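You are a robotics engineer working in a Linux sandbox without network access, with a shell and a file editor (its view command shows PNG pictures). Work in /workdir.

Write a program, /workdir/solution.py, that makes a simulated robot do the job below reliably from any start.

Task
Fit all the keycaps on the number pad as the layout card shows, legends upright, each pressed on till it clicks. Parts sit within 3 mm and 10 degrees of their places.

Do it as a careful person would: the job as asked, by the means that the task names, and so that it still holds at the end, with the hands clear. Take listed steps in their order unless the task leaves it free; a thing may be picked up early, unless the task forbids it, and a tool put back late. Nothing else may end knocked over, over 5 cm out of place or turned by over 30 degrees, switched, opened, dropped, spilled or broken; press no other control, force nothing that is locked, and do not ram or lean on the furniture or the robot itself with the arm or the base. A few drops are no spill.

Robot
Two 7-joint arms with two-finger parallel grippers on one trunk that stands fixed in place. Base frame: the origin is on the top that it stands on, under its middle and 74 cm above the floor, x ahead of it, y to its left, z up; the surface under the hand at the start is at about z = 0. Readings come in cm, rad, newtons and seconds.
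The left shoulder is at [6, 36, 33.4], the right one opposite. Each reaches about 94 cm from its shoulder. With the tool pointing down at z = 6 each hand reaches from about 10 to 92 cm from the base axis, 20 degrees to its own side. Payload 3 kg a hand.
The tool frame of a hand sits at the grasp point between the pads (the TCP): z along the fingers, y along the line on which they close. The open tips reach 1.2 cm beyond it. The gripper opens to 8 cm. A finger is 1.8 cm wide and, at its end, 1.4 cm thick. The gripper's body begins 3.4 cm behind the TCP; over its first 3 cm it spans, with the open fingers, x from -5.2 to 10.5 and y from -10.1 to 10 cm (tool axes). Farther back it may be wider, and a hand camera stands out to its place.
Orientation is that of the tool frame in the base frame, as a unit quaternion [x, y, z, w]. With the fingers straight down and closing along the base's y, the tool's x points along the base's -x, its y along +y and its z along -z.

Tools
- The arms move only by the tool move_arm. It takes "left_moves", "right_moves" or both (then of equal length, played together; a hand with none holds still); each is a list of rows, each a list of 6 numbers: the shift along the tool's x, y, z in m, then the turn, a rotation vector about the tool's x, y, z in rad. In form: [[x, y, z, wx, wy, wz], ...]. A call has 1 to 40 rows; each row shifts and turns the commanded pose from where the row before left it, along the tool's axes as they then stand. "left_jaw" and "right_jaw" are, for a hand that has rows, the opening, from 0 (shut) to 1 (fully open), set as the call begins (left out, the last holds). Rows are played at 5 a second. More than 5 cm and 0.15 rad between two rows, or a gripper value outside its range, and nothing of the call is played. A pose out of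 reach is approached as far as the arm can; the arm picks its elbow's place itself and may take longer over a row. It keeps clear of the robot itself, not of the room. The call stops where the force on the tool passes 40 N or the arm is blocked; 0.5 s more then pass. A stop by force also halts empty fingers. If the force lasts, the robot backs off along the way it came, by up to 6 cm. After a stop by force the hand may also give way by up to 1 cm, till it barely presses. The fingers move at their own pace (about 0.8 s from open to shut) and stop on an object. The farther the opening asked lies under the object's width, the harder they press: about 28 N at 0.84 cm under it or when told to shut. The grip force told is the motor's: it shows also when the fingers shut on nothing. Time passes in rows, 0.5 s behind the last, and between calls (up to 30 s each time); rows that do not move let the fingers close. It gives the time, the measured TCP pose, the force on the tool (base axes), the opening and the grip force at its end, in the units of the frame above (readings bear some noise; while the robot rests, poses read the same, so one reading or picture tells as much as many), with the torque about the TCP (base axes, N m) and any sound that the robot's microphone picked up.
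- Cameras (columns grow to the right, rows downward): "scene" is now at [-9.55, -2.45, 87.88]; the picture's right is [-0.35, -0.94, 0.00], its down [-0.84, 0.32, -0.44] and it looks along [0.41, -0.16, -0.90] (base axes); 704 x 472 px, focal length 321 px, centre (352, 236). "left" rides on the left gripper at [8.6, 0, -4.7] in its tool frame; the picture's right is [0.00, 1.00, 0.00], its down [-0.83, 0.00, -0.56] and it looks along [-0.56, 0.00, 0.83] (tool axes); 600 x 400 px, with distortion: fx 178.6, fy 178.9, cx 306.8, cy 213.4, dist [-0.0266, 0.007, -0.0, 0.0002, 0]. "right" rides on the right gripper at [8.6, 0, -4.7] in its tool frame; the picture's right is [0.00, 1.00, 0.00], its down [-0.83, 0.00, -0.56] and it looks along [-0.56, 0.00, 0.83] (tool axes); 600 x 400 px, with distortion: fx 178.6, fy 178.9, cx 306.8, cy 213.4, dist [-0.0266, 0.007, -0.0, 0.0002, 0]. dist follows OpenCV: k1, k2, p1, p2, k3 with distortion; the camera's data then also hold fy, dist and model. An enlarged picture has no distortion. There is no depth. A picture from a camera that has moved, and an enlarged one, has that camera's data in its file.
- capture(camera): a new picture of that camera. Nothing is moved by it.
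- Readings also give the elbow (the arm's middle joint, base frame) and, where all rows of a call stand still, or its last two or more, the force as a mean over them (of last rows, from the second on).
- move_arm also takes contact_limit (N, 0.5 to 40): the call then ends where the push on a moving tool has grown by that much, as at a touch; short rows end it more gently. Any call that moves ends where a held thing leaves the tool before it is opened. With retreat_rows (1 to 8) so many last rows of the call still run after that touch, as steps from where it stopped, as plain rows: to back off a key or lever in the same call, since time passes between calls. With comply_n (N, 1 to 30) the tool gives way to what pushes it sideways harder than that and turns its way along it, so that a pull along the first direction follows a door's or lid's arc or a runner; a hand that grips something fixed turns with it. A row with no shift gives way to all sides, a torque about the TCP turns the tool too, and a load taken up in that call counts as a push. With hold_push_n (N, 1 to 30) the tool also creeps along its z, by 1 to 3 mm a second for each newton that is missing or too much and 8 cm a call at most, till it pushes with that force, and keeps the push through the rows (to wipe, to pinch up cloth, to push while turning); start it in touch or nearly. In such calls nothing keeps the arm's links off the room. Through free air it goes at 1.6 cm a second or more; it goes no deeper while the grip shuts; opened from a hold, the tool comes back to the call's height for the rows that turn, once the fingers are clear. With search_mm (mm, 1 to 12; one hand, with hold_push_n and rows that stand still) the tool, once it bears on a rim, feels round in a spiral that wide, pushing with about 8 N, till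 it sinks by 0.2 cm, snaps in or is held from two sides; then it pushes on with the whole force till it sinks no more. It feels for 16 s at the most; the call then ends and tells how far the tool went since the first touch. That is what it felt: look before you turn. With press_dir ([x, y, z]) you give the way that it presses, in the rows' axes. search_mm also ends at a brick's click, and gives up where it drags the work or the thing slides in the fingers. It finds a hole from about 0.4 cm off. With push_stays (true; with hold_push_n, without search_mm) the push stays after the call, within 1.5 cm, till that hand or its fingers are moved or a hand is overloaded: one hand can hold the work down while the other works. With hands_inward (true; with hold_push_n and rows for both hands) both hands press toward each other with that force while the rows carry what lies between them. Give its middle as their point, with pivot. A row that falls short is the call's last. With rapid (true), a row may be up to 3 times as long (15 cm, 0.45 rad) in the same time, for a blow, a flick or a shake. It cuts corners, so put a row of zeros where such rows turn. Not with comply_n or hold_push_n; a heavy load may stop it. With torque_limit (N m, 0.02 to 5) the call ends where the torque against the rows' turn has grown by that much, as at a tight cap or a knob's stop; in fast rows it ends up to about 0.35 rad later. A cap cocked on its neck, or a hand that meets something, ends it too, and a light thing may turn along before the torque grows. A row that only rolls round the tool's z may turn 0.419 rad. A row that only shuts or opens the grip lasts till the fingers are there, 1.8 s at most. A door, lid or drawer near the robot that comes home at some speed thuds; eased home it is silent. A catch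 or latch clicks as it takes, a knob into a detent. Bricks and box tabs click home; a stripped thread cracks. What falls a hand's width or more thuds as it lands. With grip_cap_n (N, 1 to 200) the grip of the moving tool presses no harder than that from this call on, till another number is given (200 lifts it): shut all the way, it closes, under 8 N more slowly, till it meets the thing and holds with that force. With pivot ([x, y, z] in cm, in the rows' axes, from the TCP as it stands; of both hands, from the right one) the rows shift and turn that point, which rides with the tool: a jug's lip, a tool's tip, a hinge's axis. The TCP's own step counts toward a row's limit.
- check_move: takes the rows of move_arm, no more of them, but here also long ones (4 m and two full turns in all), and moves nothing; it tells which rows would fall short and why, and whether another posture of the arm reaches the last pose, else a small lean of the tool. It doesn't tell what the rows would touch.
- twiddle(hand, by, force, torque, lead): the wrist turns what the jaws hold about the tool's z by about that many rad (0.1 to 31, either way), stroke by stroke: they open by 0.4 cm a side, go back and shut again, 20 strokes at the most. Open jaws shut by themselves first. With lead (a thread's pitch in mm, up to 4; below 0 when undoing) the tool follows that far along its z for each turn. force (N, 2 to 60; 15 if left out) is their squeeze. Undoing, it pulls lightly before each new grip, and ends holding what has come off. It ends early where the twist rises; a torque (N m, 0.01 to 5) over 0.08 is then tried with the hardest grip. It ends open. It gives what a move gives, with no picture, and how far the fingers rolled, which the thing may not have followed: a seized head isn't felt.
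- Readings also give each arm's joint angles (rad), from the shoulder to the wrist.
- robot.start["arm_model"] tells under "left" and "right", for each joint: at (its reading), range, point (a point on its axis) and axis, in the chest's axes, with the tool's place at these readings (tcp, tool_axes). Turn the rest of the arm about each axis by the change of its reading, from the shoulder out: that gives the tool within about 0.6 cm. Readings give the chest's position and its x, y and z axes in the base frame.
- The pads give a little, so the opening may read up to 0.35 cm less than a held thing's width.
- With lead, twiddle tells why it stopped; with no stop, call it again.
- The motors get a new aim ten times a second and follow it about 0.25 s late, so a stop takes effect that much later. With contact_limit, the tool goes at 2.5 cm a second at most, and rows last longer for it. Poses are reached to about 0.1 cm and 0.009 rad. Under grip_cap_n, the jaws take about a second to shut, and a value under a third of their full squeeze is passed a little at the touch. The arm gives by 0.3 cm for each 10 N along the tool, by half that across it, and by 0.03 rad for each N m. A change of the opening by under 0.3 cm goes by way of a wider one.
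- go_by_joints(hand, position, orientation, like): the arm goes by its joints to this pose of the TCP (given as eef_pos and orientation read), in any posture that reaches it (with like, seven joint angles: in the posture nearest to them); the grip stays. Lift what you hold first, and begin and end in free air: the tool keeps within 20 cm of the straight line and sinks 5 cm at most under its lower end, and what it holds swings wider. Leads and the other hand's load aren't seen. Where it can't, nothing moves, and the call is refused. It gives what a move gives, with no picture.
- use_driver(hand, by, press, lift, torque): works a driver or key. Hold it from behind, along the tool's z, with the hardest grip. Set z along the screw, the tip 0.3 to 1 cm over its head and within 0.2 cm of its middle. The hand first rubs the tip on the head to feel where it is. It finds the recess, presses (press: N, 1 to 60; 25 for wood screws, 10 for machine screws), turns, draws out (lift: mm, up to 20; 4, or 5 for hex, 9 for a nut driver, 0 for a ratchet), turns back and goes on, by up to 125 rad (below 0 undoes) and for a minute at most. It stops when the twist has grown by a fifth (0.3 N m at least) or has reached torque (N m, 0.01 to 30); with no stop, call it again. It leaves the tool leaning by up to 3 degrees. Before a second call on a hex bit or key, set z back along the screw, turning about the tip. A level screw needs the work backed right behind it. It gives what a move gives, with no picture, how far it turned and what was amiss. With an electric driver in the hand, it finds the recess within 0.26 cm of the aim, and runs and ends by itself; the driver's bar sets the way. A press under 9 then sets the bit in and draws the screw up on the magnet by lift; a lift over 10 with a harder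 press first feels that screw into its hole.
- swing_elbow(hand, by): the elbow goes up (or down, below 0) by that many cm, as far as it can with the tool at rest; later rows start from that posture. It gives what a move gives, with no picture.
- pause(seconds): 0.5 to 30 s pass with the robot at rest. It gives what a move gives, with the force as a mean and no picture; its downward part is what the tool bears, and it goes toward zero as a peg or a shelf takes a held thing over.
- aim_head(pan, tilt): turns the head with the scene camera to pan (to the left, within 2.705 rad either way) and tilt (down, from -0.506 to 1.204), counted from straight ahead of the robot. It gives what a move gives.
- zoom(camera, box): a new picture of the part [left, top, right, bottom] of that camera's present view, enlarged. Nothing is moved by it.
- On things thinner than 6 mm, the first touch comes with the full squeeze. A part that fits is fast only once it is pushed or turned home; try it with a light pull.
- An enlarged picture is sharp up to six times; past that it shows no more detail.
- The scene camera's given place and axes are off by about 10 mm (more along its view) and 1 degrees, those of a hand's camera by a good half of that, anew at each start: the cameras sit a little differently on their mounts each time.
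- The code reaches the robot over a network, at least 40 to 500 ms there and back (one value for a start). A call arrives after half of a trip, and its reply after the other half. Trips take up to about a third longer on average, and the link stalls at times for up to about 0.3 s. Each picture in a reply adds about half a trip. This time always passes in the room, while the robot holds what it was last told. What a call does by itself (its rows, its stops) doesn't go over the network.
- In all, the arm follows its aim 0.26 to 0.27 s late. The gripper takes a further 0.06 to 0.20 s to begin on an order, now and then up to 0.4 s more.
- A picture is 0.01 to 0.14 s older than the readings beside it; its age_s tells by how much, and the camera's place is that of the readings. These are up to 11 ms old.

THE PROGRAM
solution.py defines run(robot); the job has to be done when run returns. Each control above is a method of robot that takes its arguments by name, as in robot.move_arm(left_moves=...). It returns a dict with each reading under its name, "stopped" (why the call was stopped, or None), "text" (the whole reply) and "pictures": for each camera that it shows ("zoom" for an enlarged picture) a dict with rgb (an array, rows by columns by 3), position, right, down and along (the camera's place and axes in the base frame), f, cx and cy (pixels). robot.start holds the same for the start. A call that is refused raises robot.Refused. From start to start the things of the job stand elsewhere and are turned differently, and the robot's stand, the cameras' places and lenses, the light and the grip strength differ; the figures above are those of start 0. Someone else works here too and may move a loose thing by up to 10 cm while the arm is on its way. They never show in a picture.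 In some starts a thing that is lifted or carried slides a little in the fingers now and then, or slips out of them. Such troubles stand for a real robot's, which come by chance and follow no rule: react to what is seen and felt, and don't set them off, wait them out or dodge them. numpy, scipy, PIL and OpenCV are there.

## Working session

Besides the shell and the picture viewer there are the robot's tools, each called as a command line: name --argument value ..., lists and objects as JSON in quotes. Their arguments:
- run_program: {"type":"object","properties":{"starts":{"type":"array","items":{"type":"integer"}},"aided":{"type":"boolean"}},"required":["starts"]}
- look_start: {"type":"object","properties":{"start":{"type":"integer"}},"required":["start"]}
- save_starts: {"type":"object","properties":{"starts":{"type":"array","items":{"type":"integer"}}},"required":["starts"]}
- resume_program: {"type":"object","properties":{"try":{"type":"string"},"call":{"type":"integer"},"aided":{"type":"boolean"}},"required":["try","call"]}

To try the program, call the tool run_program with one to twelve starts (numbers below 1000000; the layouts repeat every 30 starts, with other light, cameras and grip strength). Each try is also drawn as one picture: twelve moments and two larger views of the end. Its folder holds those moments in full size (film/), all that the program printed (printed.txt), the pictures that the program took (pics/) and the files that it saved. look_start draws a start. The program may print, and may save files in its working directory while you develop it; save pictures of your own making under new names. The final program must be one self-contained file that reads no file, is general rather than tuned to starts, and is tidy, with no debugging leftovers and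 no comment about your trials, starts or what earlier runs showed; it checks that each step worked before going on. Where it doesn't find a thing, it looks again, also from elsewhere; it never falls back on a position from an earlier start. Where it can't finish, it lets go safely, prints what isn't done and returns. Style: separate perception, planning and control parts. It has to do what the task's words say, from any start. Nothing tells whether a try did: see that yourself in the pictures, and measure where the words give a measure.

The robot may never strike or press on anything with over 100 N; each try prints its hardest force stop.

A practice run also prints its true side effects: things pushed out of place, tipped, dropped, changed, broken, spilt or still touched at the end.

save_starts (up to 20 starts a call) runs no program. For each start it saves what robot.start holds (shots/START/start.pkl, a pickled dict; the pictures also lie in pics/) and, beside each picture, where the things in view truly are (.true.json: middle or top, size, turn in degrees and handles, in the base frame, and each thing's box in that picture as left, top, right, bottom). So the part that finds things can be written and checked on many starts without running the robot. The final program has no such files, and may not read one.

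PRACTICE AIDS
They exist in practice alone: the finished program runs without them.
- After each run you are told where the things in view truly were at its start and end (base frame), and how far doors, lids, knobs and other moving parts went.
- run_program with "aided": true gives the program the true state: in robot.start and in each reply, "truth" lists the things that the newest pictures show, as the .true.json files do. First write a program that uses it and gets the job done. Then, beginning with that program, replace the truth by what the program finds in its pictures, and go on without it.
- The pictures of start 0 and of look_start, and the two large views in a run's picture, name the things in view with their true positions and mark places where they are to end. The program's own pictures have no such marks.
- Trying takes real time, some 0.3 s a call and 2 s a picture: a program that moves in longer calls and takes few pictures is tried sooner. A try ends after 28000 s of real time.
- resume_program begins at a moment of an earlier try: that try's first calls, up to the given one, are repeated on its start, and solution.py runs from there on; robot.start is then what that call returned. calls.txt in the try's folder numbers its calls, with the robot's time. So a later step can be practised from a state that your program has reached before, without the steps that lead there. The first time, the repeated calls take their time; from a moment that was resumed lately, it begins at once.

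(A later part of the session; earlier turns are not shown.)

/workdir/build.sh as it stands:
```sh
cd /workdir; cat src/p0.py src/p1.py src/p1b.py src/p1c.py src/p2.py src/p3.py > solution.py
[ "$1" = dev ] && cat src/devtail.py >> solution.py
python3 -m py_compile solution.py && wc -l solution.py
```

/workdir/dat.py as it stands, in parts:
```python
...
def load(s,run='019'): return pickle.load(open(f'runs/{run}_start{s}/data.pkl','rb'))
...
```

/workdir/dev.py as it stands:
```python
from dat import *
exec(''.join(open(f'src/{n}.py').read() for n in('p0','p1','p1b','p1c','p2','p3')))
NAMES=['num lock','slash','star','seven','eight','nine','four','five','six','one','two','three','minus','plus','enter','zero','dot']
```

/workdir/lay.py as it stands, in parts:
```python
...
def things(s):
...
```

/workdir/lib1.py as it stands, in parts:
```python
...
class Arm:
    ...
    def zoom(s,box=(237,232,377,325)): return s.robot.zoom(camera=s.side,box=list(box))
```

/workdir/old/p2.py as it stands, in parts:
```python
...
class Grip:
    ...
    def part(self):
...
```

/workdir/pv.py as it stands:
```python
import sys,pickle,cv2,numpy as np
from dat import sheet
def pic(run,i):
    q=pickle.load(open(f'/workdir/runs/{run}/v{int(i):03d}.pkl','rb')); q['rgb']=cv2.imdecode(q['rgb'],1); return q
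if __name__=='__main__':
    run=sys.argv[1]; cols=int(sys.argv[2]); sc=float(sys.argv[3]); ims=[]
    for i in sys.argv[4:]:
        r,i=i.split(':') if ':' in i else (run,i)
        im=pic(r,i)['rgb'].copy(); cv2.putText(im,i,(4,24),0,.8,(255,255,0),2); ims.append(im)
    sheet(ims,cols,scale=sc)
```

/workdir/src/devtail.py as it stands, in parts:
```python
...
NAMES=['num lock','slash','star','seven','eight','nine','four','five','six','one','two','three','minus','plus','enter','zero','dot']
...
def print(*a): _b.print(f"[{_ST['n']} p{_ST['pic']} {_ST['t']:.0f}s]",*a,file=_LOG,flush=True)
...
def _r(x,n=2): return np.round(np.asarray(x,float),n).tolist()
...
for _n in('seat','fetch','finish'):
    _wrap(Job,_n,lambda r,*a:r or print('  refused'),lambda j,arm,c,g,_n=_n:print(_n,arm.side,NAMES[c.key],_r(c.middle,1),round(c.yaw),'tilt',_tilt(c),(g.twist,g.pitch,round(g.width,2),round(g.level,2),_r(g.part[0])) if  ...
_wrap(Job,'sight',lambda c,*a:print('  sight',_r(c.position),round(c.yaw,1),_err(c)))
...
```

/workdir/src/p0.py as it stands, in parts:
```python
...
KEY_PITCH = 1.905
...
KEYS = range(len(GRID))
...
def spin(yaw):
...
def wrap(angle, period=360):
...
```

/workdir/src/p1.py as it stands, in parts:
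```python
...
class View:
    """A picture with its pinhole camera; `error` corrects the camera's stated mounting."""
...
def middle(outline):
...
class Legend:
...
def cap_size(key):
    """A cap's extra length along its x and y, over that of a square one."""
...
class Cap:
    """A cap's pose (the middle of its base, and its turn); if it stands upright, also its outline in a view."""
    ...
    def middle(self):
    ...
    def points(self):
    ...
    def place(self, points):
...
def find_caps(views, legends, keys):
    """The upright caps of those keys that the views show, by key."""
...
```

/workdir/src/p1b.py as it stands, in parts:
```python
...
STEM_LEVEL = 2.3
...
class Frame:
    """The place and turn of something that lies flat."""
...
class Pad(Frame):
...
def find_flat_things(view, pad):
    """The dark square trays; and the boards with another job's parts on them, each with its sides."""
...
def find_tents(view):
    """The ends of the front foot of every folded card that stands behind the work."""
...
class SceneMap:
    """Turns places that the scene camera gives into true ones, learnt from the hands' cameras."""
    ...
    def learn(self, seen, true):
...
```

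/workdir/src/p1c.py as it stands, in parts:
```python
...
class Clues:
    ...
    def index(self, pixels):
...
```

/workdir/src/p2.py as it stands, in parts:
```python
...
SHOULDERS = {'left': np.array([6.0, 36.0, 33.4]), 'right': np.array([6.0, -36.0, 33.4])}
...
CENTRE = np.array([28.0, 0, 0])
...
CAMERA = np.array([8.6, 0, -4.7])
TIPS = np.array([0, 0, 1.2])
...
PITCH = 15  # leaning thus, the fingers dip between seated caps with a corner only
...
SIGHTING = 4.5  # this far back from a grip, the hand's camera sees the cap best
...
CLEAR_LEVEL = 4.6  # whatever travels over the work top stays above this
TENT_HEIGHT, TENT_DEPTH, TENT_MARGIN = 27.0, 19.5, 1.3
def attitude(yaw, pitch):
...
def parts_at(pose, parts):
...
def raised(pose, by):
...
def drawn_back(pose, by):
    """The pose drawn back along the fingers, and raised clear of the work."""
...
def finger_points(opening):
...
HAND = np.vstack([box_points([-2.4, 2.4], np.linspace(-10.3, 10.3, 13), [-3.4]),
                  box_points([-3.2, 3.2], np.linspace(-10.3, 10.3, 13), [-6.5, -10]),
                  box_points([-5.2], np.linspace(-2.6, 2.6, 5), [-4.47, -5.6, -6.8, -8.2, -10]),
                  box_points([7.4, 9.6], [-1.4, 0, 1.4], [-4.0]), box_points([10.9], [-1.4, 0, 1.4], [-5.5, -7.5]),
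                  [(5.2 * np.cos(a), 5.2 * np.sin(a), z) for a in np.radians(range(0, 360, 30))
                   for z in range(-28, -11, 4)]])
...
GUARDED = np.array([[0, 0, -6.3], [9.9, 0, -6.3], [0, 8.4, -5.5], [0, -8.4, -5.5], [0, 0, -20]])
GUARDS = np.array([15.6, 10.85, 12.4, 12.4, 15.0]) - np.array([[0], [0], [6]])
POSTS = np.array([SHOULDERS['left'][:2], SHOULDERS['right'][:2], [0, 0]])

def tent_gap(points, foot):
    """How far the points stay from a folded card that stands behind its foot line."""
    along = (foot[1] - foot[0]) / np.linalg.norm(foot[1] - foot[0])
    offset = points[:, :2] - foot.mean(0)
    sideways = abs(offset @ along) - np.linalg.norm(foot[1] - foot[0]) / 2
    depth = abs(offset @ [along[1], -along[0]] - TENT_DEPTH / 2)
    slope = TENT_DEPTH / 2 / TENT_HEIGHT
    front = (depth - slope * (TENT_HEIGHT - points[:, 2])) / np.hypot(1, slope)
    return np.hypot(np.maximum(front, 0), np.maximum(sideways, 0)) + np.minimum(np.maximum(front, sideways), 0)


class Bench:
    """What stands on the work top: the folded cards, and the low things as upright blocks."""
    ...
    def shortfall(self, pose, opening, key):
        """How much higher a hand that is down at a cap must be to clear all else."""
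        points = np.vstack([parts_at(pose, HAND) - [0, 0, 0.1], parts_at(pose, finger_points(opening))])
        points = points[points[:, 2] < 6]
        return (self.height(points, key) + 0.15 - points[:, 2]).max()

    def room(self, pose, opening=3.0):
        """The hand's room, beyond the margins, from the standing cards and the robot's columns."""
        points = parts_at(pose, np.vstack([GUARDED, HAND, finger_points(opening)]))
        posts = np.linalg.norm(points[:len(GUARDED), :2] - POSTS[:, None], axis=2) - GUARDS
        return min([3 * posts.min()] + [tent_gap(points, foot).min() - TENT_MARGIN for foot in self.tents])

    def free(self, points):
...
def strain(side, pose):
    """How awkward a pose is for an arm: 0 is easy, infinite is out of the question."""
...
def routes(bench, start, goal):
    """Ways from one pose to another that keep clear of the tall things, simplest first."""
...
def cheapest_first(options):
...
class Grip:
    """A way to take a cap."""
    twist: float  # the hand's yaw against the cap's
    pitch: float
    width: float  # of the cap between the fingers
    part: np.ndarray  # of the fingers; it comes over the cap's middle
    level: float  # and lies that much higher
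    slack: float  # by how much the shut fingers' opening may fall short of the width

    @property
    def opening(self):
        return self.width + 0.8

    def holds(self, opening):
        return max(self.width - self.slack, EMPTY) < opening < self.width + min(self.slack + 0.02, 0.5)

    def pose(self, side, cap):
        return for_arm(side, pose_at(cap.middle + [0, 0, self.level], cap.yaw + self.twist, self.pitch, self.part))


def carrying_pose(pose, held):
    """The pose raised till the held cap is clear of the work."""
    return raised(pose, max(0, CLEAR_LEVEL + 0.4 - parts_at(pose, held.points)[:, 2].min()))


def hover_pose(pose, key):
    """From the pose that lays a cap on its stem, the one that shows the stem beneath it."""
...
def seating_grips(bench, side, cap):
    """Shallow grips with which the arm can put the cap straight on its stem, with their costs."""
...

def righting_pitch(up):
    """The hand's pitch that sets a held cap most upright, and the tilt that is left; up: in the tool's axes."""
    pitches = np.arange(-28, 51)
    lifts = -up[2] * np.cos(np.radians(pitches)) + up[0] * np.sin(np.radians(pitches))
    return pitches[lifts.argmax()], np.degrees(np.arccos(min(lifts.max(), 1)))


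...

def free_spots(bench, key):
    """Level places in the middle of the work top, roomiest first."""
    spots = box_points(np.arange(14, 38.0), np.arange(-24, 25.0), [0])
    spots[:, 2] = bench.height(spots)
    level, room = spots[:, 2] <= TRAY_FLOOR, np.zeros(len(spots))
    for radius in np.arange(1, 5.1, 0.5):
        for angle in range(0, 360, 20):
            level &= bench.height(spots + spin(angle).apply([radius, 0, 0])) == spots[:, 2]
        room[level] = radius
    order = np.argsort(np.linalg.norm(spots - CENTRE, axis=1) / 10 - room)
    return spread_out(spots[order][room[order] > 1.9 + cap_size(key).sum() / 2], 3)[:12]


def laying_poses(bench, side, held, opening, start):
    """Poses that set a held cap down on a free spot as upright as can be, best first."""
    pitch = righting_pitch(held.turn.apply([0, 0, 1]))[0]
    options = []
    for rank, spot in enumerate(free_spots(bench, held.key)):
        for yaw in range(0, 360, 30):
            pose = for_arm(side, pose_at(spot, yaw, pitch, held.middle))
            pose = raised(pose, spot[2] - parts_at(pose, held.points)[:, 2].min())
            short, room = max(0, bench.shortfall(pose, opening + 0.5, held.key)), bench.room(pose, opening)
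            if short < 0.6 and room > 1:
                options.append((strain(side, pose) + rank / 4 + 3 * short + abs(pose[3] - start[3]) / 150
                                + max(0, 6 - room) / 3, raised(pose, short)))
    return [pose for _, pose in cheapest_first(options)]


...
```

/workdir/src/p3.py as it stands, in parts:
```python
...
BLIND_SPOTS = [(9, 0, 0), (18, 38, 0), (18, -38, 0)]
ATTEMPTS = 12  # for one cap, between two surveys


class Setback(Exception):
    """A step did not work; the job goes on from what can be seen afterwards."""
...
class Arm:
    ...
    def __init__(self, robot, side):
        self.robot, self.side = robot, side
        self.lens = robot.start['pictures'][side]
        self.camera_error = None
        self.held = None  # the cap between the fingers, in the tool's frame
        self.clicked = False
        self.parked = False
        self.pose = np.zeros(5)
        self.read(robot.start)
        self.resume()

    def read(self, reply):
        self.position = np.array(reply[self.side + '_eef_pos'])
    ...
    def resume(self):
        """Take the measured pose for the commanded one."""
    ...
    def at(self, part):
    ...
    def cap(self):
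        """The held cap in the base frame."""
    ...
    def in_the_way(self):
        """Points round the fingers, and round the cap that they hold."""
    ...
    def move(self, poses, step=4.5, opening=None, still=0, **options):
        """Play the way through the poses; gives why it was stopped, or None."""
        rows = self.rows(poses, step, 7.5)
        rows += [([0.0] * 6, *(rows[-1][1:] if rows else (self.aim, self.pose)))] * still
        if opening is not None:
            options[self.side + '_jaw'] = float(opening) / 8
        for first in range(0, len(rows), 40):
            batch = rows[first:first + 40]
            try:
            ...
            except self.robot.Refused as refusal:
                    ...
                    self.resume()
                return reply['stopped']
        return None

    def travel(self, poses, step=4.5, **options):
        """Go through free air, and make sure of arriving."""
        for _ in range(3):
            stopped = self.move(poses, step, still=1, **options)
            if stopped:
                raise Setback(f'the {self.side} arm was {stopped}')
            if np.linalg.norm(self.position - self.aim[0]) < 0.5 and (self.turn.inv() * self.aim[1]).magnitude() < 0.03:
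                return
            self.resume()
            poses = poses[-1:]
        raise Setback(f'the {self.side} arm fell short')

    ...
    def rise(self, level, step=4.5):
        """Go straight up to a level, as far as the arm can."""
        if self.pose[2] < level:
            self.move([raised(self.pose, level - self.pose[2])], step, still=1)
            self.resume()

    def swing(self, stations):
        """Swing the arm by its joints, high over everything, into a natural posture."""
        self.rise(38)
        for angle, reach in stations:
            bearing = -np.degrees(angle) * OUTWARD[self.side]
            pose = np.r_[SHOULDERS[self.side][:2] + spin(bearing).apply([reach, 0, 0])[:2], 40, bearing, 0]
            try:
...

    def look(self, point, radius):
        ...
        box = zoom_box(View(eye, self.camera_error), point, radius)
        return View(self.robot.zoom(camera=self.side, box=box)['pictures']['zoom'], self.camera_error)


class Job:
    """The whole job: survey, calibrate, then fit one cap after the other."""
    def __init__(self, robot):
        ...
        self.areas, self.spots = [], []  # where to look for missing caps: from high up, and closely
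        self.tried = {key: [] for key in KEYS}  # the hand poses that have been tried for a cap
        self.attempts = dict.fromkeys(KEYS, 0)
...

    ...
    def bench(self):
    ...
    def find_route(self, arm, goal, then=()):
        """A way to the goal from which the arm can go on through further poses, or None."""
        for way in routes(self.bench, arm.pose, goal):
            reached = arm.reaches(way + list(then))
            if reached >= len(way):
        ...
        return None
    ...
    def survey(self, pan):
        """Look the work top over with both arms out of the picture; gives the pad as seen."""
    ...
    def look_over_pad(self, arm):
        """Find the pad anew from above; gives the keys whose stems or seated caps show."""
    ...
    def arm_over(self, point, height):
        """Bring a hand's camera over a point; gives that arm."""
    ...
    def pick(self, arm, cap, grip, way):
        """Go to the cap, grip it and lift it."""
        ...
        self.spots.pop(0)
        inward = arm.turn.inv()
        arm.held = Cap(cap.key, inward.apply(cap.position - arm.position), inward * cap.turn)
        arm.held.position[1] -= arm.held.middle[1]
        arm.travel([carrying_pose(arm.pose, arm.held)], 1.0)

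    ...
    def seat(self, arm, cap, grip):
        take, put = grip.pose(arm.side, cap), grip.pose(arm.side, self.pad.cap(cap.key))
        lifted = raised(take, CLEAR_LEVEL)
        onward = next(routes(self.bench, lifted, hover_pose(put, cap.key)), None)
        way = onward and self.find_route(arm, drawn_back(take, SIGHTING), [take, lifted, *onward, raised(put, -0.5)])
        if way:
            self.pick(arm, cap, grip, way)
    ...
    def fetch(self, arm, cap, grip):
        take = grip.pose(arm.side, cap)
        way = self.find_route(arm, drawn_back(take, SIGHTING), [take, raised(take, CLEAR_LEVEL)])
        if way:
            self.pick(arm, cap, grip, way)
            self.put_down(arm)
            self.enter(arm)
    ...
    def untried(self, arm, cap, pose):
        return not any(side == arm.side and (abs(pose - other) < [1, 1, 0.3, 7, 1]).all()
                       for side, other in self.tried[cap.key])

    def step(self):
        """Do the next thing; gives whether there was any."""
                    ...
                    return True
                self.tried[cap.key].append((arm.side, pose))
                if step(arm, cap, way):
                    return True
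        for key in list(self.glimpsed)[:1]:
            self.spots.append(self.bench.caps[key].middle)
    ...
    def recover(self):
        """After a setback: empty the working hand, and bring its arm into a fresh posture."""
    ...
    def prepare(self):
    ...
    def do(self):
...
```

```bash
cd /workdir; cat > v24.py <<'E'
from dev import *
import glob
for f in sorted(glob.glob('shots/*/start.pkl'),key=lambda f:int(f.split('/')[1])):
    s=pickle.load(open(f,'rb')); o=f.split('/')[1]
    for side in SHOULDERS:
        R=Rotation.from_quat(s[side+'_orientation']); p=s['pictures'][side]
        o+=f" {side} {(np.array(p['position'])-s[side+'_eef_pos']-R.apply(CAMERA)).round(2)} {R.inv().apply(p['along']).round(2)} f{p['f']:.0f}"
    print(o)
E
python3 v24.py
```

```text
0 left [-0.03 -0.02  0.09] [-0.56  0.    0.83] f179 right [ 0.14 -0.02  0.04] [-0.56  0.    0.83] f179
1 left [0.04 0.05 0.12] [-0.56  0.    0.83] f179 right [-0.04 -0.09  0.02] [-0.56  0.    0.83] f179
2 left [0.08 0.   0.12] [-0.56 -0.    0.83] f179 right [-0.05  0.02  0.03] [-0.56 -0.    0.83] f179
3 left [ 0.04 -0.02  0.12] [-0.56 -0.    0.83] f179 right [ 0.1   0.12 -0.08] [-0.56 -0.    0.83] f179
4 left [0.06 0.05 0.11] [-0.56 -0.    0.83] f179 right [-0.07 -0.06  0.02] [-0.56 -0.    0.83] f179
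5 left [0.01 0.02 0.09] [-0.56  0.    0.83] f179 right [ 0.08 -0.03  0.05] [-0.56  0.    0.83] f179
6 left [0.05 0.   0.12] [-0.56  0.    0.83] f179 right [-0.04  0.02  0.02] [-0.56  0.    0.83] f179
7 left [0.07 0.01 0.1 ] [-0.56  0.    0.83] f179 right [-0.08  0.04  0.04] [-0.56  0.    0.83] f179
8 left [-0.01 -0.02  0.1 ] [-0.56 -0.    0.83] f179 right [ 0.14 -0.04  0.03] [-0.56 -0.    0.83] f179
9 left [0.06 0.01 0.12] [-0.56 -0.    0.83] f179 right [-0.06  0.07  0.02] [-0.56 -0.    0.83] f179
10 left [0.06 0.03 0.13] [-0.56 -0.    0.83] f179 right [-0.08 -0.03  0.04] [-0.56 -0.    0.83] f179
11 left [ 0.04 -0.02  0.1 ] [-0.56 -0.    0.83] f179 right [-0.02  0.04  0.05] [-0.56 -0.    0.83] f179
12 left [0.01 0.02 0.1 ] [-0.56  0.    0.83] f179 right [ 0.05 -0.12  0.04] [-0.56  0.    0.83] f179
13 left [-0.   -0.02  0.09] [-0.56 -0.    0.83] f179 right [0.1  0.06 0.03] [-0.56 -0.    0.83] f179
14 left [-0.    0.03  0.14] [-0.56  0.    0.83] f179 right [ 0.15 -0.08  0.01] [-0.56  0.    0.83] f179
15 left [ 0.15  0.01 -0.13] [-0.56  0.    0.83] f179 right [ 0.12 -0.02  0.03] [-0.56  0.    0.83] f179
16 left [-0.01 -0.02  0.09] [-0.56 -0.    0.83] f179 right [0.09 0.1  0.05] [-0.56 -0.    0.83] f179
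17 left [ 0.05 -0.03  0.13] [-0.56  0.    0.83] f179 right [0.01 0.11 0.  ] [-0.56 -0.    0.83] f179
18 left [ 0.05 -0.01  0.1 ] [-0.56 -0.    0.83] f179 right [0.02 0.09 0.04] [-0.56 -0.    0.83] f179
19 left [0.02 0.04 0.07] [-0.56  0.    0.83] f179 right [ 0.07 -0.08  0.04] [-0.56  0.    0.83] f179
20 left [0.03 0.06 0.08] [-0.56  0.    0.83] f179 right [-0.02 -0.11  0.03] [-0.56  0.    0.83] f179
21 left [-0.04  0.02  0.03] [-0.56  0.    0.83] f179 right [ 0.08 -0.04  0.03] [-0.56  0.    0.83] f179
22 left [ 0.04 -0.04  0.08] [-0.56 -0.    0.83] f179 right [-0.03  0.06  0.03] [-0.56 -0.    0.83] f179
23 left [ 0.01 -0.03  0.1 ] [-0.56  0.    0.83] f179 right [0.13 0.03 0.02] [-0.56  0.    0.83] f179
24 left [0.01 0.04 0.1 ] [-0.56 -0.    0.83] f179 right [ 0.05 -0.12  0.01] [-0.56 -0.    0.83] f179
25 left [-0.03  0.02  0.11] [-0.56 -0.    0.83] f179 right [ 0.11 -0.06  0.01] [-0.56 -0.    0.83] f179
26 left [-0.01 -0.01  0.1 ] [-0.56  0.    0.83] f179 right [0.08 0.03 0.05] [-0.56  0.    0.83] f179
27 left [0.03 0.02 0.11] [-0.56  0.    0.83] f179 right [-0.05 -0.07  0.05] [-0.56  0.    0.83] f179
28 left [-0.01  0.01  0.1 ] [-0.56  0.    0.83] f179 right [ 0.18 -0.01  0.01] [-0.56  0.    0.83] f179
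29 left [ 0.01 -0.01  0.11] [-0.56  0.    0.83] f179 right [ 0.11 -0.07 -0.01] [-0.56  0.    0.83] f179
```

```bash
cd /workdir; cp -r src old/src_030; grep -h "out of reach\|short" runs/030_start*/replies.txt | grep -v "^row\|fall short" | sed 's/[0-9.]\+/N/g' | sort | uniq -c | sort -rn | head; python3 - <<'E'
import re
def sub(f,a,b,n=1):
    s=open(f).read(); assert s.count(a)==n,(f,a,s.count(a)); open(f,'w').write(s.replace(a,b))
P2,P3='src/p2.py','src/p3.py'
# ---- planning
sub(P2,"""        points = np.vstack([parts_at(pose, HAND) - [0, 0, 0.1], parts_at(pose, finger_points(opening))])
""","""        points = parts_at(pose, np.vstack([HAND, finger_points(opening)]))
""")
sub(P2,'''def tent_gap(points, foot):''','''def lifted(pose, by, slant=0.2):
    """The pose raised; beside the robot's columns, which would hold the hand back, also shifted away from them."""
    away = min(pose[:2] - POSTS, key=np.linalg.norm)
    distance = np.linalg.norm(away)
    return pose + np.r_[by * slant * (distance < 20) * away / distance, by, 0, 0]


def tent_gap(points, foot):''')
sub(P2,'''    @property
    def opening(self):
        return self.width + 0.8
''','''    @property
    def opening(self):
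        return self.width + 0.8 + 2 * abs(self.part[1])
''')
sub(P2,'''    return raised(pose, max(0, CLEAR_LEVEL + 0.4 - parts_at(pose, held.points)[:, 2].min()))''',
'''    lowest = parts_at(pose, np.vstack([held.points, finger_points(0)]))[:, 2].min()
    return lifted(pose, max(0, CLEAR_LEVEL + 0.4 - lowest), 0.2 * (pose[4] != PITCH))''')
a=open(P2).read(); i=a.index('def righting_pitch'); j=a.index('def free_spots')
a=a[:i]+'''def in_hand(cap, position, turn):
    """A cap in the frame of a tool that has shut on it."""
    held = Cap(cap.key, turn.inv().apply(cap.position - position), turn.inv() * cap.turn)
    held.position[1] -= held.middle[1]
    return held


def righting_pitch(held):
    """The hand's pitch that sets a held cap down most upright, and the tilt that is left."""
    pitches = np.arange(-28, 51)
    ups = np.array([np.sin(np.radians(pitches)), 0 * pitches, -np.cos(np.radians(pitches))])
    drops = (held.points @ ups).min(0) - (finger_points(0) @ ups).min(0)
    tilts = np.degrees(np.arccos(np.clip(held.turn.apply([0, 0, 1]) @ ups, -1, 1)))
    best = (tilts + 360 * (drops > 0.3)).argmin()
    return pitches[best], tilts[best]


def low_corner(pitch, inset):
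    """The point of the fingers that lies level with their lowest corner, that far in from it."""
    return TIPS + np.sign(pitch) * (attitude(0, pitch).inv().apply([-inset, 0, 0]) - [0.9, 0, 0])


def fetching_grips(bench, side, cap):
    """Deep grips, also askew, to take a cap out of a tight place or to turn it over, with their costs.

    The fingers bite with their low corners: whole tips would span the cap's rounded edges and squeeze it out.
    Beside the robot's columns they lean far over, and may stand aside so that one of them draws the cap in.
    """
    axes, highest = cap.turn.as_matrix(), min(cap.points[:, 2].max() - cap.middle[2] - 0.28, 0.45)
    leans = [(pitch, 0.2, 0) for pitch in (PITCH, -14, 28, 40) + (() if cap.sighting else (-28,))]
    if (np.linalg.norm(POSTS - cap.middle[:2], axis=1) < GUARDS[:, 0]).any():
        leans += [(pitch, 0.2, aside) for pitch in (40, 44, 47, 50, 53) for aside in (-2, -1, 1, 2)]
        leans += [(pitch, inset, 0) for pitch in range(44, 57, 2) for inset in (0.2, 0.4)]
    for twist in range(0, 360, 15):
        closing = spin(cap.yaw + twist).apply([0, 1, 0])
        askew = np.degrees(np.arccos(min(abs(closing @ axes).max(), 1)))
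        lengthwise = abs(closing @ axes[:, :2]) @ cap_size(cap.key) / KEY_PITCH
        if lengthwise > 0.6 and askew > 25:
            continue
        width = np.ptp(cap.points @ closing) + (0 if cap.sighting else 0.2)
        for pitch, inset, aside in leans:
            grip = Grip(twist, pitch, width, low_corner(pitch, inset) + [0, aside, 0], -0.1, 3)
            take = grip.pose(side, cap)
            room = bench.room(take, grip.opening)
            if room < -0.5 or grip.opening > 7.8:
                continue
            sweep = np.linspace(width, grip.opening, 1 + 2 * abs(aside)) if aside else [grip.opening]
            grip.level += max(0, *(bench.shortfall(take, opening, cap.key) for opening in sweep))
            if grip.level < highest and bench.room(drawn_back(take, SIGHTING), grip.opening) > -0.5:
                tilt = righting_pitch(in_hand(cap, grip.pose(side, cap)[:3], attitude(*take[3:])))[1]
                yield (strain(side, take) + max(0, 2.5 - room) + (1 + askew) * inset / 3 + 3 * inset + abs(aside) / 2
                       + abs(pitch) / 40 + tilt / 20 + 4 * grip.level + lengthwise * axes[2, 2]), grip


'''+a[j:]
open(P2,'w').write(a)
sub(P2,"pitch = righting_pitch(held.turn.apply([0, 0, 1]))[0]","pitch = righting_pitch(held)[0]")
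sub(P2,'"""Level places in the middle of the work top, roomiest first."""','"""Level places in the middle of the work top, roomy ones and those off the trays first."""')
sub(P2,"order = np.argsort(np.linalg.norm(spots - CENTRE, axis=1) / 10 - room)","order = np.argsort(np.linalg.norm(spots - CENTRE, axis=1) / 10 + 3 * spots[:, 2] - room)")
# ---- control
sub(P3,"""        self.camera_error = None
""","""        self.camera_error = None
        self.camera_offsets = []  # of the camera's stated place against the hand's readings
""")
sub(P3,"""        return View(self.robot.zoom(camera=self.side, box=box)['pictures']['zoom'], self.camera_error)
""","""        picture = self.robot.zoom(camera=self.side, box=box)['pictures']['zoom']
        self.camera_offsets.append(picture['position'] - self.at(CAMERA))
        return View(dict(picture, position=picture['position'] - np.median(self.camera_offsets, 0)), self.camera_error)
""")
sub(P3,"""        self.read(robot.start)
        self.resume()
""","""        self.read(robot.start)
        self.resume()
        self.camera_offsets = [self.lens['position'] - self.at(CAMERA)]  # its stated place against the hand's readings
""")
sub(P3,"""        self.camera_offsets = []  # of the camera's stated place against the hand's readings
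""","")
sub(P3,"""                return reply['stopped']
        return None
""","""                return reply['stopped']
            if 'out of reach' in reply['text'] or np.linalg.norm(self.position - self.aim[0]) > 2:
                self.resume()
                break
        return None
""")
sub(P3,"""        for _ in range(3):
            stopped = self.move(poses, step, still=1, **options)
            if stopped:
                raise Setback(f'the {self.side} arm was {stopped}')
            if np.linalg.norm(self.position - self.aim[0]) < 0.5 and (self.turn.inv() * self.aim[1]).magnitude() < 0.03:
                return
            self.resume()
            poses = poses[-1:]
""","""        goal = poses[-1]
        for _ in range(3):
            stopped = self.move(poses, step, still=1, **options)
            if stopped:
                raise Setback(f'the {self.side} arm was {stopped}')
            gap = np.linalg.norm(self.position - goal[:3])
            if gap < 0.5 and (self.turn.inv() * attitude(*goal[3:])).magnitude() < 0.03:
                return
            if gap > 5 and len(poses) > 1:
                break
            self.resume()
            poses = [goal]
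""")
sub(P3,'''        """Go straight up to a level, as far as the arm can."""
        if self.pose[2] < level:
            self.move([raised(self.pose, level - self.pose[2])], step, still=1)
            self.resume()
''','''        """Go up to a level, as far as the arm can."""
        for slant in (0, 0.2, 0.5, 1):
            if self.pose[2] < level - 1:
                self.move([lifted(self.pose, level - self.pose[2], slant)], step, still=1)
                self.resume()
''')
sub(P3,'''        self.rise(38)
        for angle, reach in stations:''','''        self.rise(38)
        if self.position[2] < 25:
            raise Setback(f'the {self.side} hand could not be raised')
        for angle, reach in stations:''')
sub(P3,'''        for way in routes(self.bench, arm.pose, goal):
''','''        if arm.in_the_way()[:, 2].min() < CLEAR_LEVEL - 0.8:
            raise Setback('the hand is too low to travel')
        for way in routes(self.bench, arm.pose, goal):
''')
sub(P3,'''        inward = arm.turn.inv()
        arm.held = Cap(cap.key, inward.apply(cap.position - arm.position), inward * cap.turn)
        arm.held.position[1] -= arm.held.middle[1]
''','''        arm.held = in_hand(cap, arm.position, arm.turn)
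''')
sub(P3,"[take, raised(take, CLEAR_LEVEL)])\n        if way:\n            self.pick(arm, cap, grip, way)\n            self.put_down","[take, lifted(take, CLEAR_LEVEL)])\n        if way:\n            self.pick(arm, cap, grip, way)\n            self.put_down")
sub(P3,'''        lifted = raised(take, CLEAR_LEVEL)
        onward = next(routes(self.bench, lifted, hover_pose(put, cap.key)), None)
        way = onward and self.find_route(arm, drawn_back(take, SIGHTING), [take, lifted, *onward, raised(put, -0.5)])
''','''        above = raised(take, CLEAR_LEVEL)
        onward = next(routes(self.bench, above, hover_pose(put, cap.key)), None)
        way = onward and self.find_route(arm, drawn_back(take, SIGHTING), [take, above, *onward, raised(put, -0.5)])
''')
sub(P3,'''        return not any(side == arm.side and (abs(pose - other) < [1, 1, 0.3, 7, 1]).all()
                       for side, other in self.tried[cap.key])
''','''        return not any(side == arm.side and (abs(pose - other) < share * np.array([1, 1, 0.3, 7, 3])).all()
                       for side, other, share in self.tried[cap.key])
''')
sub(P3,'''                self.tried[cap.key].append((arm.side, pose))
                if step(arm, cap, way):
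                    return True
''','''                self.tried[cap.key].append((arm.side, pose, 1.0))
                if step(arm, cap, way):
                    return True
                self.tried[cap.key][-1] = arm.side, pose, 0.15
''')
sub(P3,"# the hand poses that have been tried for a cap","# the hand poses tried for a cap, and how much round them that rules out")
E
sed -n '/def work/,$p' src/p3.py
```

```text
      8 left hand out of reach, approached as far as the arm can: row N (row N: the arm would meet the robot's body; short by N cm and N rad)
      5 right hand out of reach, approached as far as the arm can: row N (row N: the arm would meet the robot's body; short by N cm and N rad)
      1 right hand out of reach, approached as far as the arm can: row N (row N: the arm would meet the other arm; short by N cm and N rad)
      1 right hand out of reach, approached as far as the arm can: row N (row N: joint N, N at its end (N is at the shoulder); short by N cm and N rad)
      1 left hand out of reach, approached as far as the arm can: row N (row N: joint N at its end (N is at the shoulder); short by N cm and N rad)
    def work(self):
        """Go on step by step, as long as there is anything to do."""
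        for _ in range(400):
            try:
                if not self.step():
                    return
            except Setback:
                self.recover()

    def prepare(self):
        for arm in self.arms:
            arm.rise(38)
        for arm in sorted(self.arms, key=lambda arm: -arm.position[1] * OUTWARD[arm.side]):
            arm.swing(STATIONS[1:])
            arm.parked = True
        self.read_card()
        for pan in (0, 0.2, -0.2):
            with suppress(Setback):
                seen = self.survey(pan).place([0, 0], 0)
                for arm in self.arms:
                    self.calibrate(arm)
                if np.linalg.norm(seen - self.pad.place([0, 0], 0)) < 4:
                    self.scene_map.learn(seen, self.pad.place([0, 0], 0))
                    return
        raise Setback('the hand cameras could not be set against the pad')

    def do(self):
        self.prepare()
        self.work()
        for _ in range(3):
            if len(self.seated) < len(KEYS):
                with suppress(Setback):
                    self.survey(0)
                    self.look_over_pad(self.arm_over(self.pad.place([0, 0], STEM_LEVEL), 16))
                    self.spots.append(self.pad.place([0, 0], STEM_LEVEL))
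                self.tried, self.attempts = {key: [] for key in KEYS}, dict.fromkeys(KEYS, 0)
                self.work()
        self.seated &= set(self.look_over_pad(self.arm_over(self.pad.place([0, 0], STEM_LEVEL), 16)))

    def clear_away(self):
        for arm in self.arms:
            with suppress(Setback):
                if arm.held:
                    self.let_go(arm)
                arm.rise(38)


def run(robot):
    job = Job(robot)
    try:
        job.do()
    except Setback as setback:
        print(f'Stopped because {setback}.')
    job.clear_away()
    left = [f'row {GRID[key][1] + 1}, column {GRID[key][0] + 1}' for key in KEYS if key not in job.seated]
    print('Not done: the caps in ' + '; '.join(left) if left else 'All the caps are fitted.')
```

```bash
cd /workdir; python3 - <<'E'
def sub(f,a,b,n=1):
    s=open(f).read(); assert s.count(a)==n,(f,a,s.count(a)); open(f,'w').write(s.replace(a,b))
P2,P3='src/p2.py','src/p3.py'
a=open(P2).read(); i=a.index('def lifted('); j=a.index('def tent_gap')
a=a[:i]+'''def post_gap(pose):
    """How much nearer to its columns the robot would let the hand come."""
    return (np.linalg.norm(parts_at(pose, GUARDED)[:, :2] - POSTS[:, None], axis=2) - GUARDS).min()


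def lifted(pose, by, slant=None):
    """The pose raised; beside the robot's columns, which would hold the hand back, also shifted away from them."""
    away = min(pose[:2] - POSTS, key=np.linalg.norm)
    distance = np.linalg.norm(away)
    if slant is None:
        slant = 0.2 * (post_gap(pose) < 1)
    return pose + np.r_[by * slant * (distance < 22) * away / distance, by, 0, 0]


'''+a[j:]
open(P2,'w').write(a)
sub(P2,"max(0, CLEAR_LEVEL + 0.4 - lowest), 0.2 * (pose[4] != PITCH))","max(0, CLEAR_LEVEL + 0.4 - lowest))")
sub(P2,'''        points = parts_at(pose, np.vstack([GUARDED, HAND, finger_points(opening)]))
        posts = np.linalg.norm(points[:len(GUARDED), :2] - POSTS[:, None], axis=2) - GUARDS
        return min([3 * posts.min()] + [tent_gap(points, foot).min() - TENT_MARGIN for foot in self.tents])
''','''        points = parts_at(pose, np.vstack([HAND, finger_points(opening)]))
        return min([3 * post_gap(pose)] + [tent_gap(points, foot).min() - TENT_MARGIN for foot in self.tents])
''')
sub(P3,"for slant in (0, 0.2, 0.5, 1):","for slant in (None, 0.2, 0.5, 1):")
a=open(P3).read(); i=a.index('    def work(self):'); j=a.index('    def prepare(self):')
a=a[:i]+'''    def take_stock(self):
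        """Find everything anew."""
        self.survey(0)
        self.look_over_pad(self.arm_over(self.pad.place([0, 0], STEM_LEVEL), 16))
        self.spots.append(self.pad.place([0, 0], STEM_LEVEL))

    def work(self):
        """Go on step by step, as long as there is anything to do."""
        setbacks = 0
        for _ in range(400):
            done = len(self.seated)
            try:
                if setbacks >= PATIENCE:
                    setbacks = 0
                    self.take_stock()
                if not self.step():
                    return
            except Setback:
                setbacks += 1
                self.recover()
            if len(self.seated) > done:
                setbacks = 0

'''+a[j:]
open(P3,'w').write(a)
sub(P3,'''                    self.survey(0)
                    self.look_over_pad(self.arm_over(self.pad.place([0, 0], STEM_LEVEL), 16))
                    self.spots.append(self.pad.place([0, 0], STEM_LEVEL))
                self.tried''','''                    self.take_stock()
                self.tried''')
sub(P3,"ATTEMPTS = 12  # for one cap, between two surveys\n","ATTEMPTS = 12  # for one cap, in one round of work\nPATIENCE = 5  # after so many setbacks in a row, everything is found anew\n")
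sub('src/devtail.py',"_r(g.part[0]))","_r(g.part[:2]))")
E
cat > src/x5.py <<'E'

def _do(self):
    self.prepare()
    hard=lambda c: np.linalg.norm(POSTS[:2]-c.middle[:2],axis=1).min()<14.5
    for k,c in self.bench.caps.items():
        if not hard(c): self.attempts[k]=ATTEMPTS
    self.work()
Job.do=_do
E
cat > v15.py <<'E'
from dev import *
from pv import pic
import time,lay
for s in (5,9,14,17,324,327,303,321,313,320):
    T0=lay.things(s%30); p=T0['number pad']; pad=Pad(*p['centre'][:2],p['yaw'])
    caps={k:Cap(k,np.array(T0[n+' keycap']['centre'])-[0,0,.6],spin(T0[n+' keycap']['yaw']),(1,1)) for k,n in enumerate(NAMES) if n+' keycap' in T0}
    tents,trays,boards=[],[],[]
    if s<30:
        vs=[View(pic(f'026_start{s}',i)) for i in range(1,20)]; i=max(i for i,v in enumerate(vs) if v.f<400 and v.position[2]>70); wide=vs[i]
        L=[Legend(*l) for l in pickle.load(open(f'runs/026_start{s}/legends.pkl','rb'))]
        seen=find_caps(vs[i+1:i+13],L,set(KEYS)); M=SceneMap()
        for k in seen:
            if k in caps: M.learn(seen[k].position,caps[k].position)
        tents=[M(f) for f in find_tents(wide)]; trays,boards=find_flat_things(wide,pad)
        trays=[Frame(*M([t.x,t.y]),t.yaw) for t in trays]; boards=[(Frame(*M([t.x,t.y]),t.yaw),sd) for t,sd in boards]
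        print(s,len(seen),'seen')
    B=Bench(tents,trays,boards,pad,set(),caps)
    for k,c in caps.items():
        if not any(cheapest_first(seating_grips(B,sd,c)) for sd in SHOULDERS):
            t=time.time(); o=cheapest_first([(cost,sd,g) for sd in SHOULDERS for cost,g in fetching_grips(B,sd,c)])
            print(s,NAMES[k],c.middle[:2],len(o),round(time.time()-t,1),[(round(float(cost),1),sd[0],round(wrap(c.yaw+g.twist)),g.twist%90,g.pitch,int(g.part[1]),round(float(g.level),2),round(float(B.room(g.pose(sd,c))/3),2)) for cost,sd,g in o[:3]])
E
python3 v15.py
```

```text
5 17 seen
5 slash [29.9 14.9] 47 0.8 [(1.3, 'l', -125, 0, 40, 0, -0.1, 3.62), (1.6, 'r', 70, 15, 15, 0, -0.1, 2.66), (1.9, 'l', -125, 0, 28, 0, 0.06, 3.43)]
5 eight [ 14.4 -19.6] 36 0.6 [(0.6, 'l', -112, 0, -14, 0, -0.1, 3.96), (1.6, 'l', -97, 15, -14, 0, -0.1, 3.9), (1.6, 'l', -127, 75, -14, 0, -0.1, 3.95)]
5 six [13.3 26. ] 171 6.1 [(2.7, 'l', -36, 0, 50, 1, -0.1, 0.96), (2.8, 'l', -36, 0, 53, 1, -0.1, 1.59), (3.2, 'l', -36, 0, 50, 2, -0.1, 1.4)]
9 17 seen
9 star [ 12.  -25.5] 159 4.2 [(2.4, 'r', 33, 0, 54, 0, -0.1, 1.17), (2.6, 'r', 33, 0, 52, 0, -0.1, 0.77), (2.7, 'r', 33, 0, 56, 0, -0.03, 1.58)]
9 two [ 44.2 -16.3] 40 0.5 [(1.3, 'l', -168, 0, 40, 0, -0.1, 0.83), (1.7, 'r', 12, 0, -14, 0, -0.1, 0.48), (1.9, 'l', 12, 0, -14, 0, -0.1, 0.48)]
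9 three [ 3.8 24.8] 80 3.1 [(3.9, 'l', -66, 15, 56, 0, -0.03, 0.88), (4.0, 'l', -66, 15, 53, 1, -0.1, 0.93), (4.2, 'r', -141, 30, 53, -1, -0.1, 1.01)]
9 plus [ 7.4 -7.3] 21 0.3 [(0.6, 'l', 132, 0, -14, 0, -0.1, 1.93), (1.3, 'l', -48, 0, 40, 0, -0.1, 2.3), (1.9, 'l', 147, 15, -14, 0, -0.1, 1.91)]
14 17 seen
14 slash [17.3 33.9] 45 4.5 [(5.0, 'l', -18, 0, 53, 1, 0.0, 0.25), (5.1, 'l', -33, 75, 54, 0, 0.13, 0.57), (5.5, 'l', -33, 75, 52, 0, -0.1, 0.15)]
14 eight [ 4.2 22. ] 241 8.1 [(3.4, 'r', -132, 60, 44, 0, -0.1, 1.4), (3.4, 'r', -132, 60, 46, 0, -0.1, 1.74), (3.5, 'r', -132, 60, 48, 0, -0.1, 2.1)]
17 17 seen
17 num lock [17.8 35.8] 19 5.7 [(4.7, 'l', -41, 15, 44, -2, -0.09, 0.84), (5.5, 'l', -41, 15, 47, -2, 0.14, 1.18), (5.8, 'l', 49, 15, 52, 0, -0.1, 0.13)]
17 nine [42.9 19.1] 23 0.6 [(2.2, 'r', 159, 0, 40, 0, -0.1, 0.49), (2.6, 'l', -21, 0, -14, 0, -0.1, 0.17), (2.7, 'r', 174, 15, 40, 0, -0.1, 0.7)]
17 one [40. 13.] 14 0.6 [(1.6, 'l', -4, 75, -14, 0, -0.1, 1.26), (1.6, 'r', -4, 75, -14, 0, -0.1, 1.26), (2.0, 'r', 176, 75, 28, 0, -0.1, 0.85)]
17 two [42.3  2.7] 22 0.6 [(1.8, 'r', 167, 0, 40, 0, -0.1, 0.65), (2.0, 'l', -13, 0, -14, 0, -0.1, 0.36), (2.1, 'r', -13, 0, -14, 0, -0.1, 0.36)]
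324 enter [ 9.1 25.1] 27 2.4 [(3.7, 'l', -92, 0, 56, 0, -0.03, 0.84), (4.4, 'l', -92, 0, 56, 0, -0.03, 1.03), (4.7, 'l', -77, 15, 56, 0, -0.03, 0.86)]
327 four [  7.8 -24.9] 58 4.0 [(2.9, 'r', 86, 0, 56, 0, -0.03, 0.77), (3.4, 'r', 86, 0, 56, 0, -0.03, 0.97), (3.9, 'r', 71, 75, 56, 0, -0.03, 0.77)]
327 minus [  8.4 -19.2] 23 0.7 [(0.6, 'l', -105, 0, -14, 0, -0.1, 2.5), (1.6, 'l', -120, 75, -14, 0, -0.1, 2.43), (1.6, 'l', -90, 15, -14, 0, -0.1, 2.5)]
327 enter [5.9 7.2] 256 5.2 [(0.7, 'r', -144, 0, -14, 0, -0.1, 0.82), (1.3, 'r', 36, 0, 40, 0, -0.1, 1.37), (1.4, 'r', 36, 0, 44, 0, -0.1, 2.2)]
303 star [ 17.3 -31. ] 230 5.8 [(2.2, 'r', 33, 0, 52, 0, -0.1, 0.97), (2.3, 'r', 33, 0, 54, 0, -0.1, 1.43), (2.7, 'r', 33, 0, 53, 1, -0.1, 1.4)]
321 one [16.8 22.2] 30 0.7 [(0.6, 'r', 126, 0, -14, 0, -0.1, 3.06), (1.6, 'r', 141, 15, -14, 0, -0.1, 3.04), (1.6, 'r', 111, 75, -14, 0, -0.1, 3.02)]
321 plus [ 11.3 -24.9] 86 3.3 [(2.2, 'r', 71, 0, 52, 0, -0.1, 0.91), (2.3, 'r', 71, 0, 54, 0, -0.1, 1.37), (2.6, 'r', 71, 0, 56, 0, -0.03, 1.83)]
313 num lock [11.4 24.4] 178 6.2 [(2.8, 'l', -54, 0, 50, 0, -0.1, 1.16), (2.8, 'l', -54, 0, 52, 0, -0.1, 1.61), (2.8, 'l', -54, 0, 54, 0, -0.1, 2.06)]
320 eight [ 23.2 -32. ] 31 0.5 [(1.2, 'l', -175, 0, -14, 0, -0.1, 3.19), (1.9, 'r', 5, 0, 40, 0, -0.1, 3.6), (2.0, 'l', -160, 15, -14, 0, -0.1, 3.19)]
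320 nine [15.1 26.8] 263 6.0 [(2.3, 'l', -16, 0, 50, 0, -0.1, 1.23), (2.3, 'l', -16, 0, 52, 0, -0.1, 1.62), (2.3, 'l', -16, 0, 54, 0, -0.1, 2.02)]
320 six [20.4 32.9] 349 7.2 [(2.0, 'l', 15, 0, 50, 0, -0.1, 3.0), (2.0, 'l', 15, 0, 52, 0, -0.1, 3.4), (2.0, 'l', 15, 0, 54, 0, -0.1, 3.81)]
```

```bash
cd /workdir; sh build.sh dev; cat src/x5.py >> solution.py
```

```text
1807 solution.py
```

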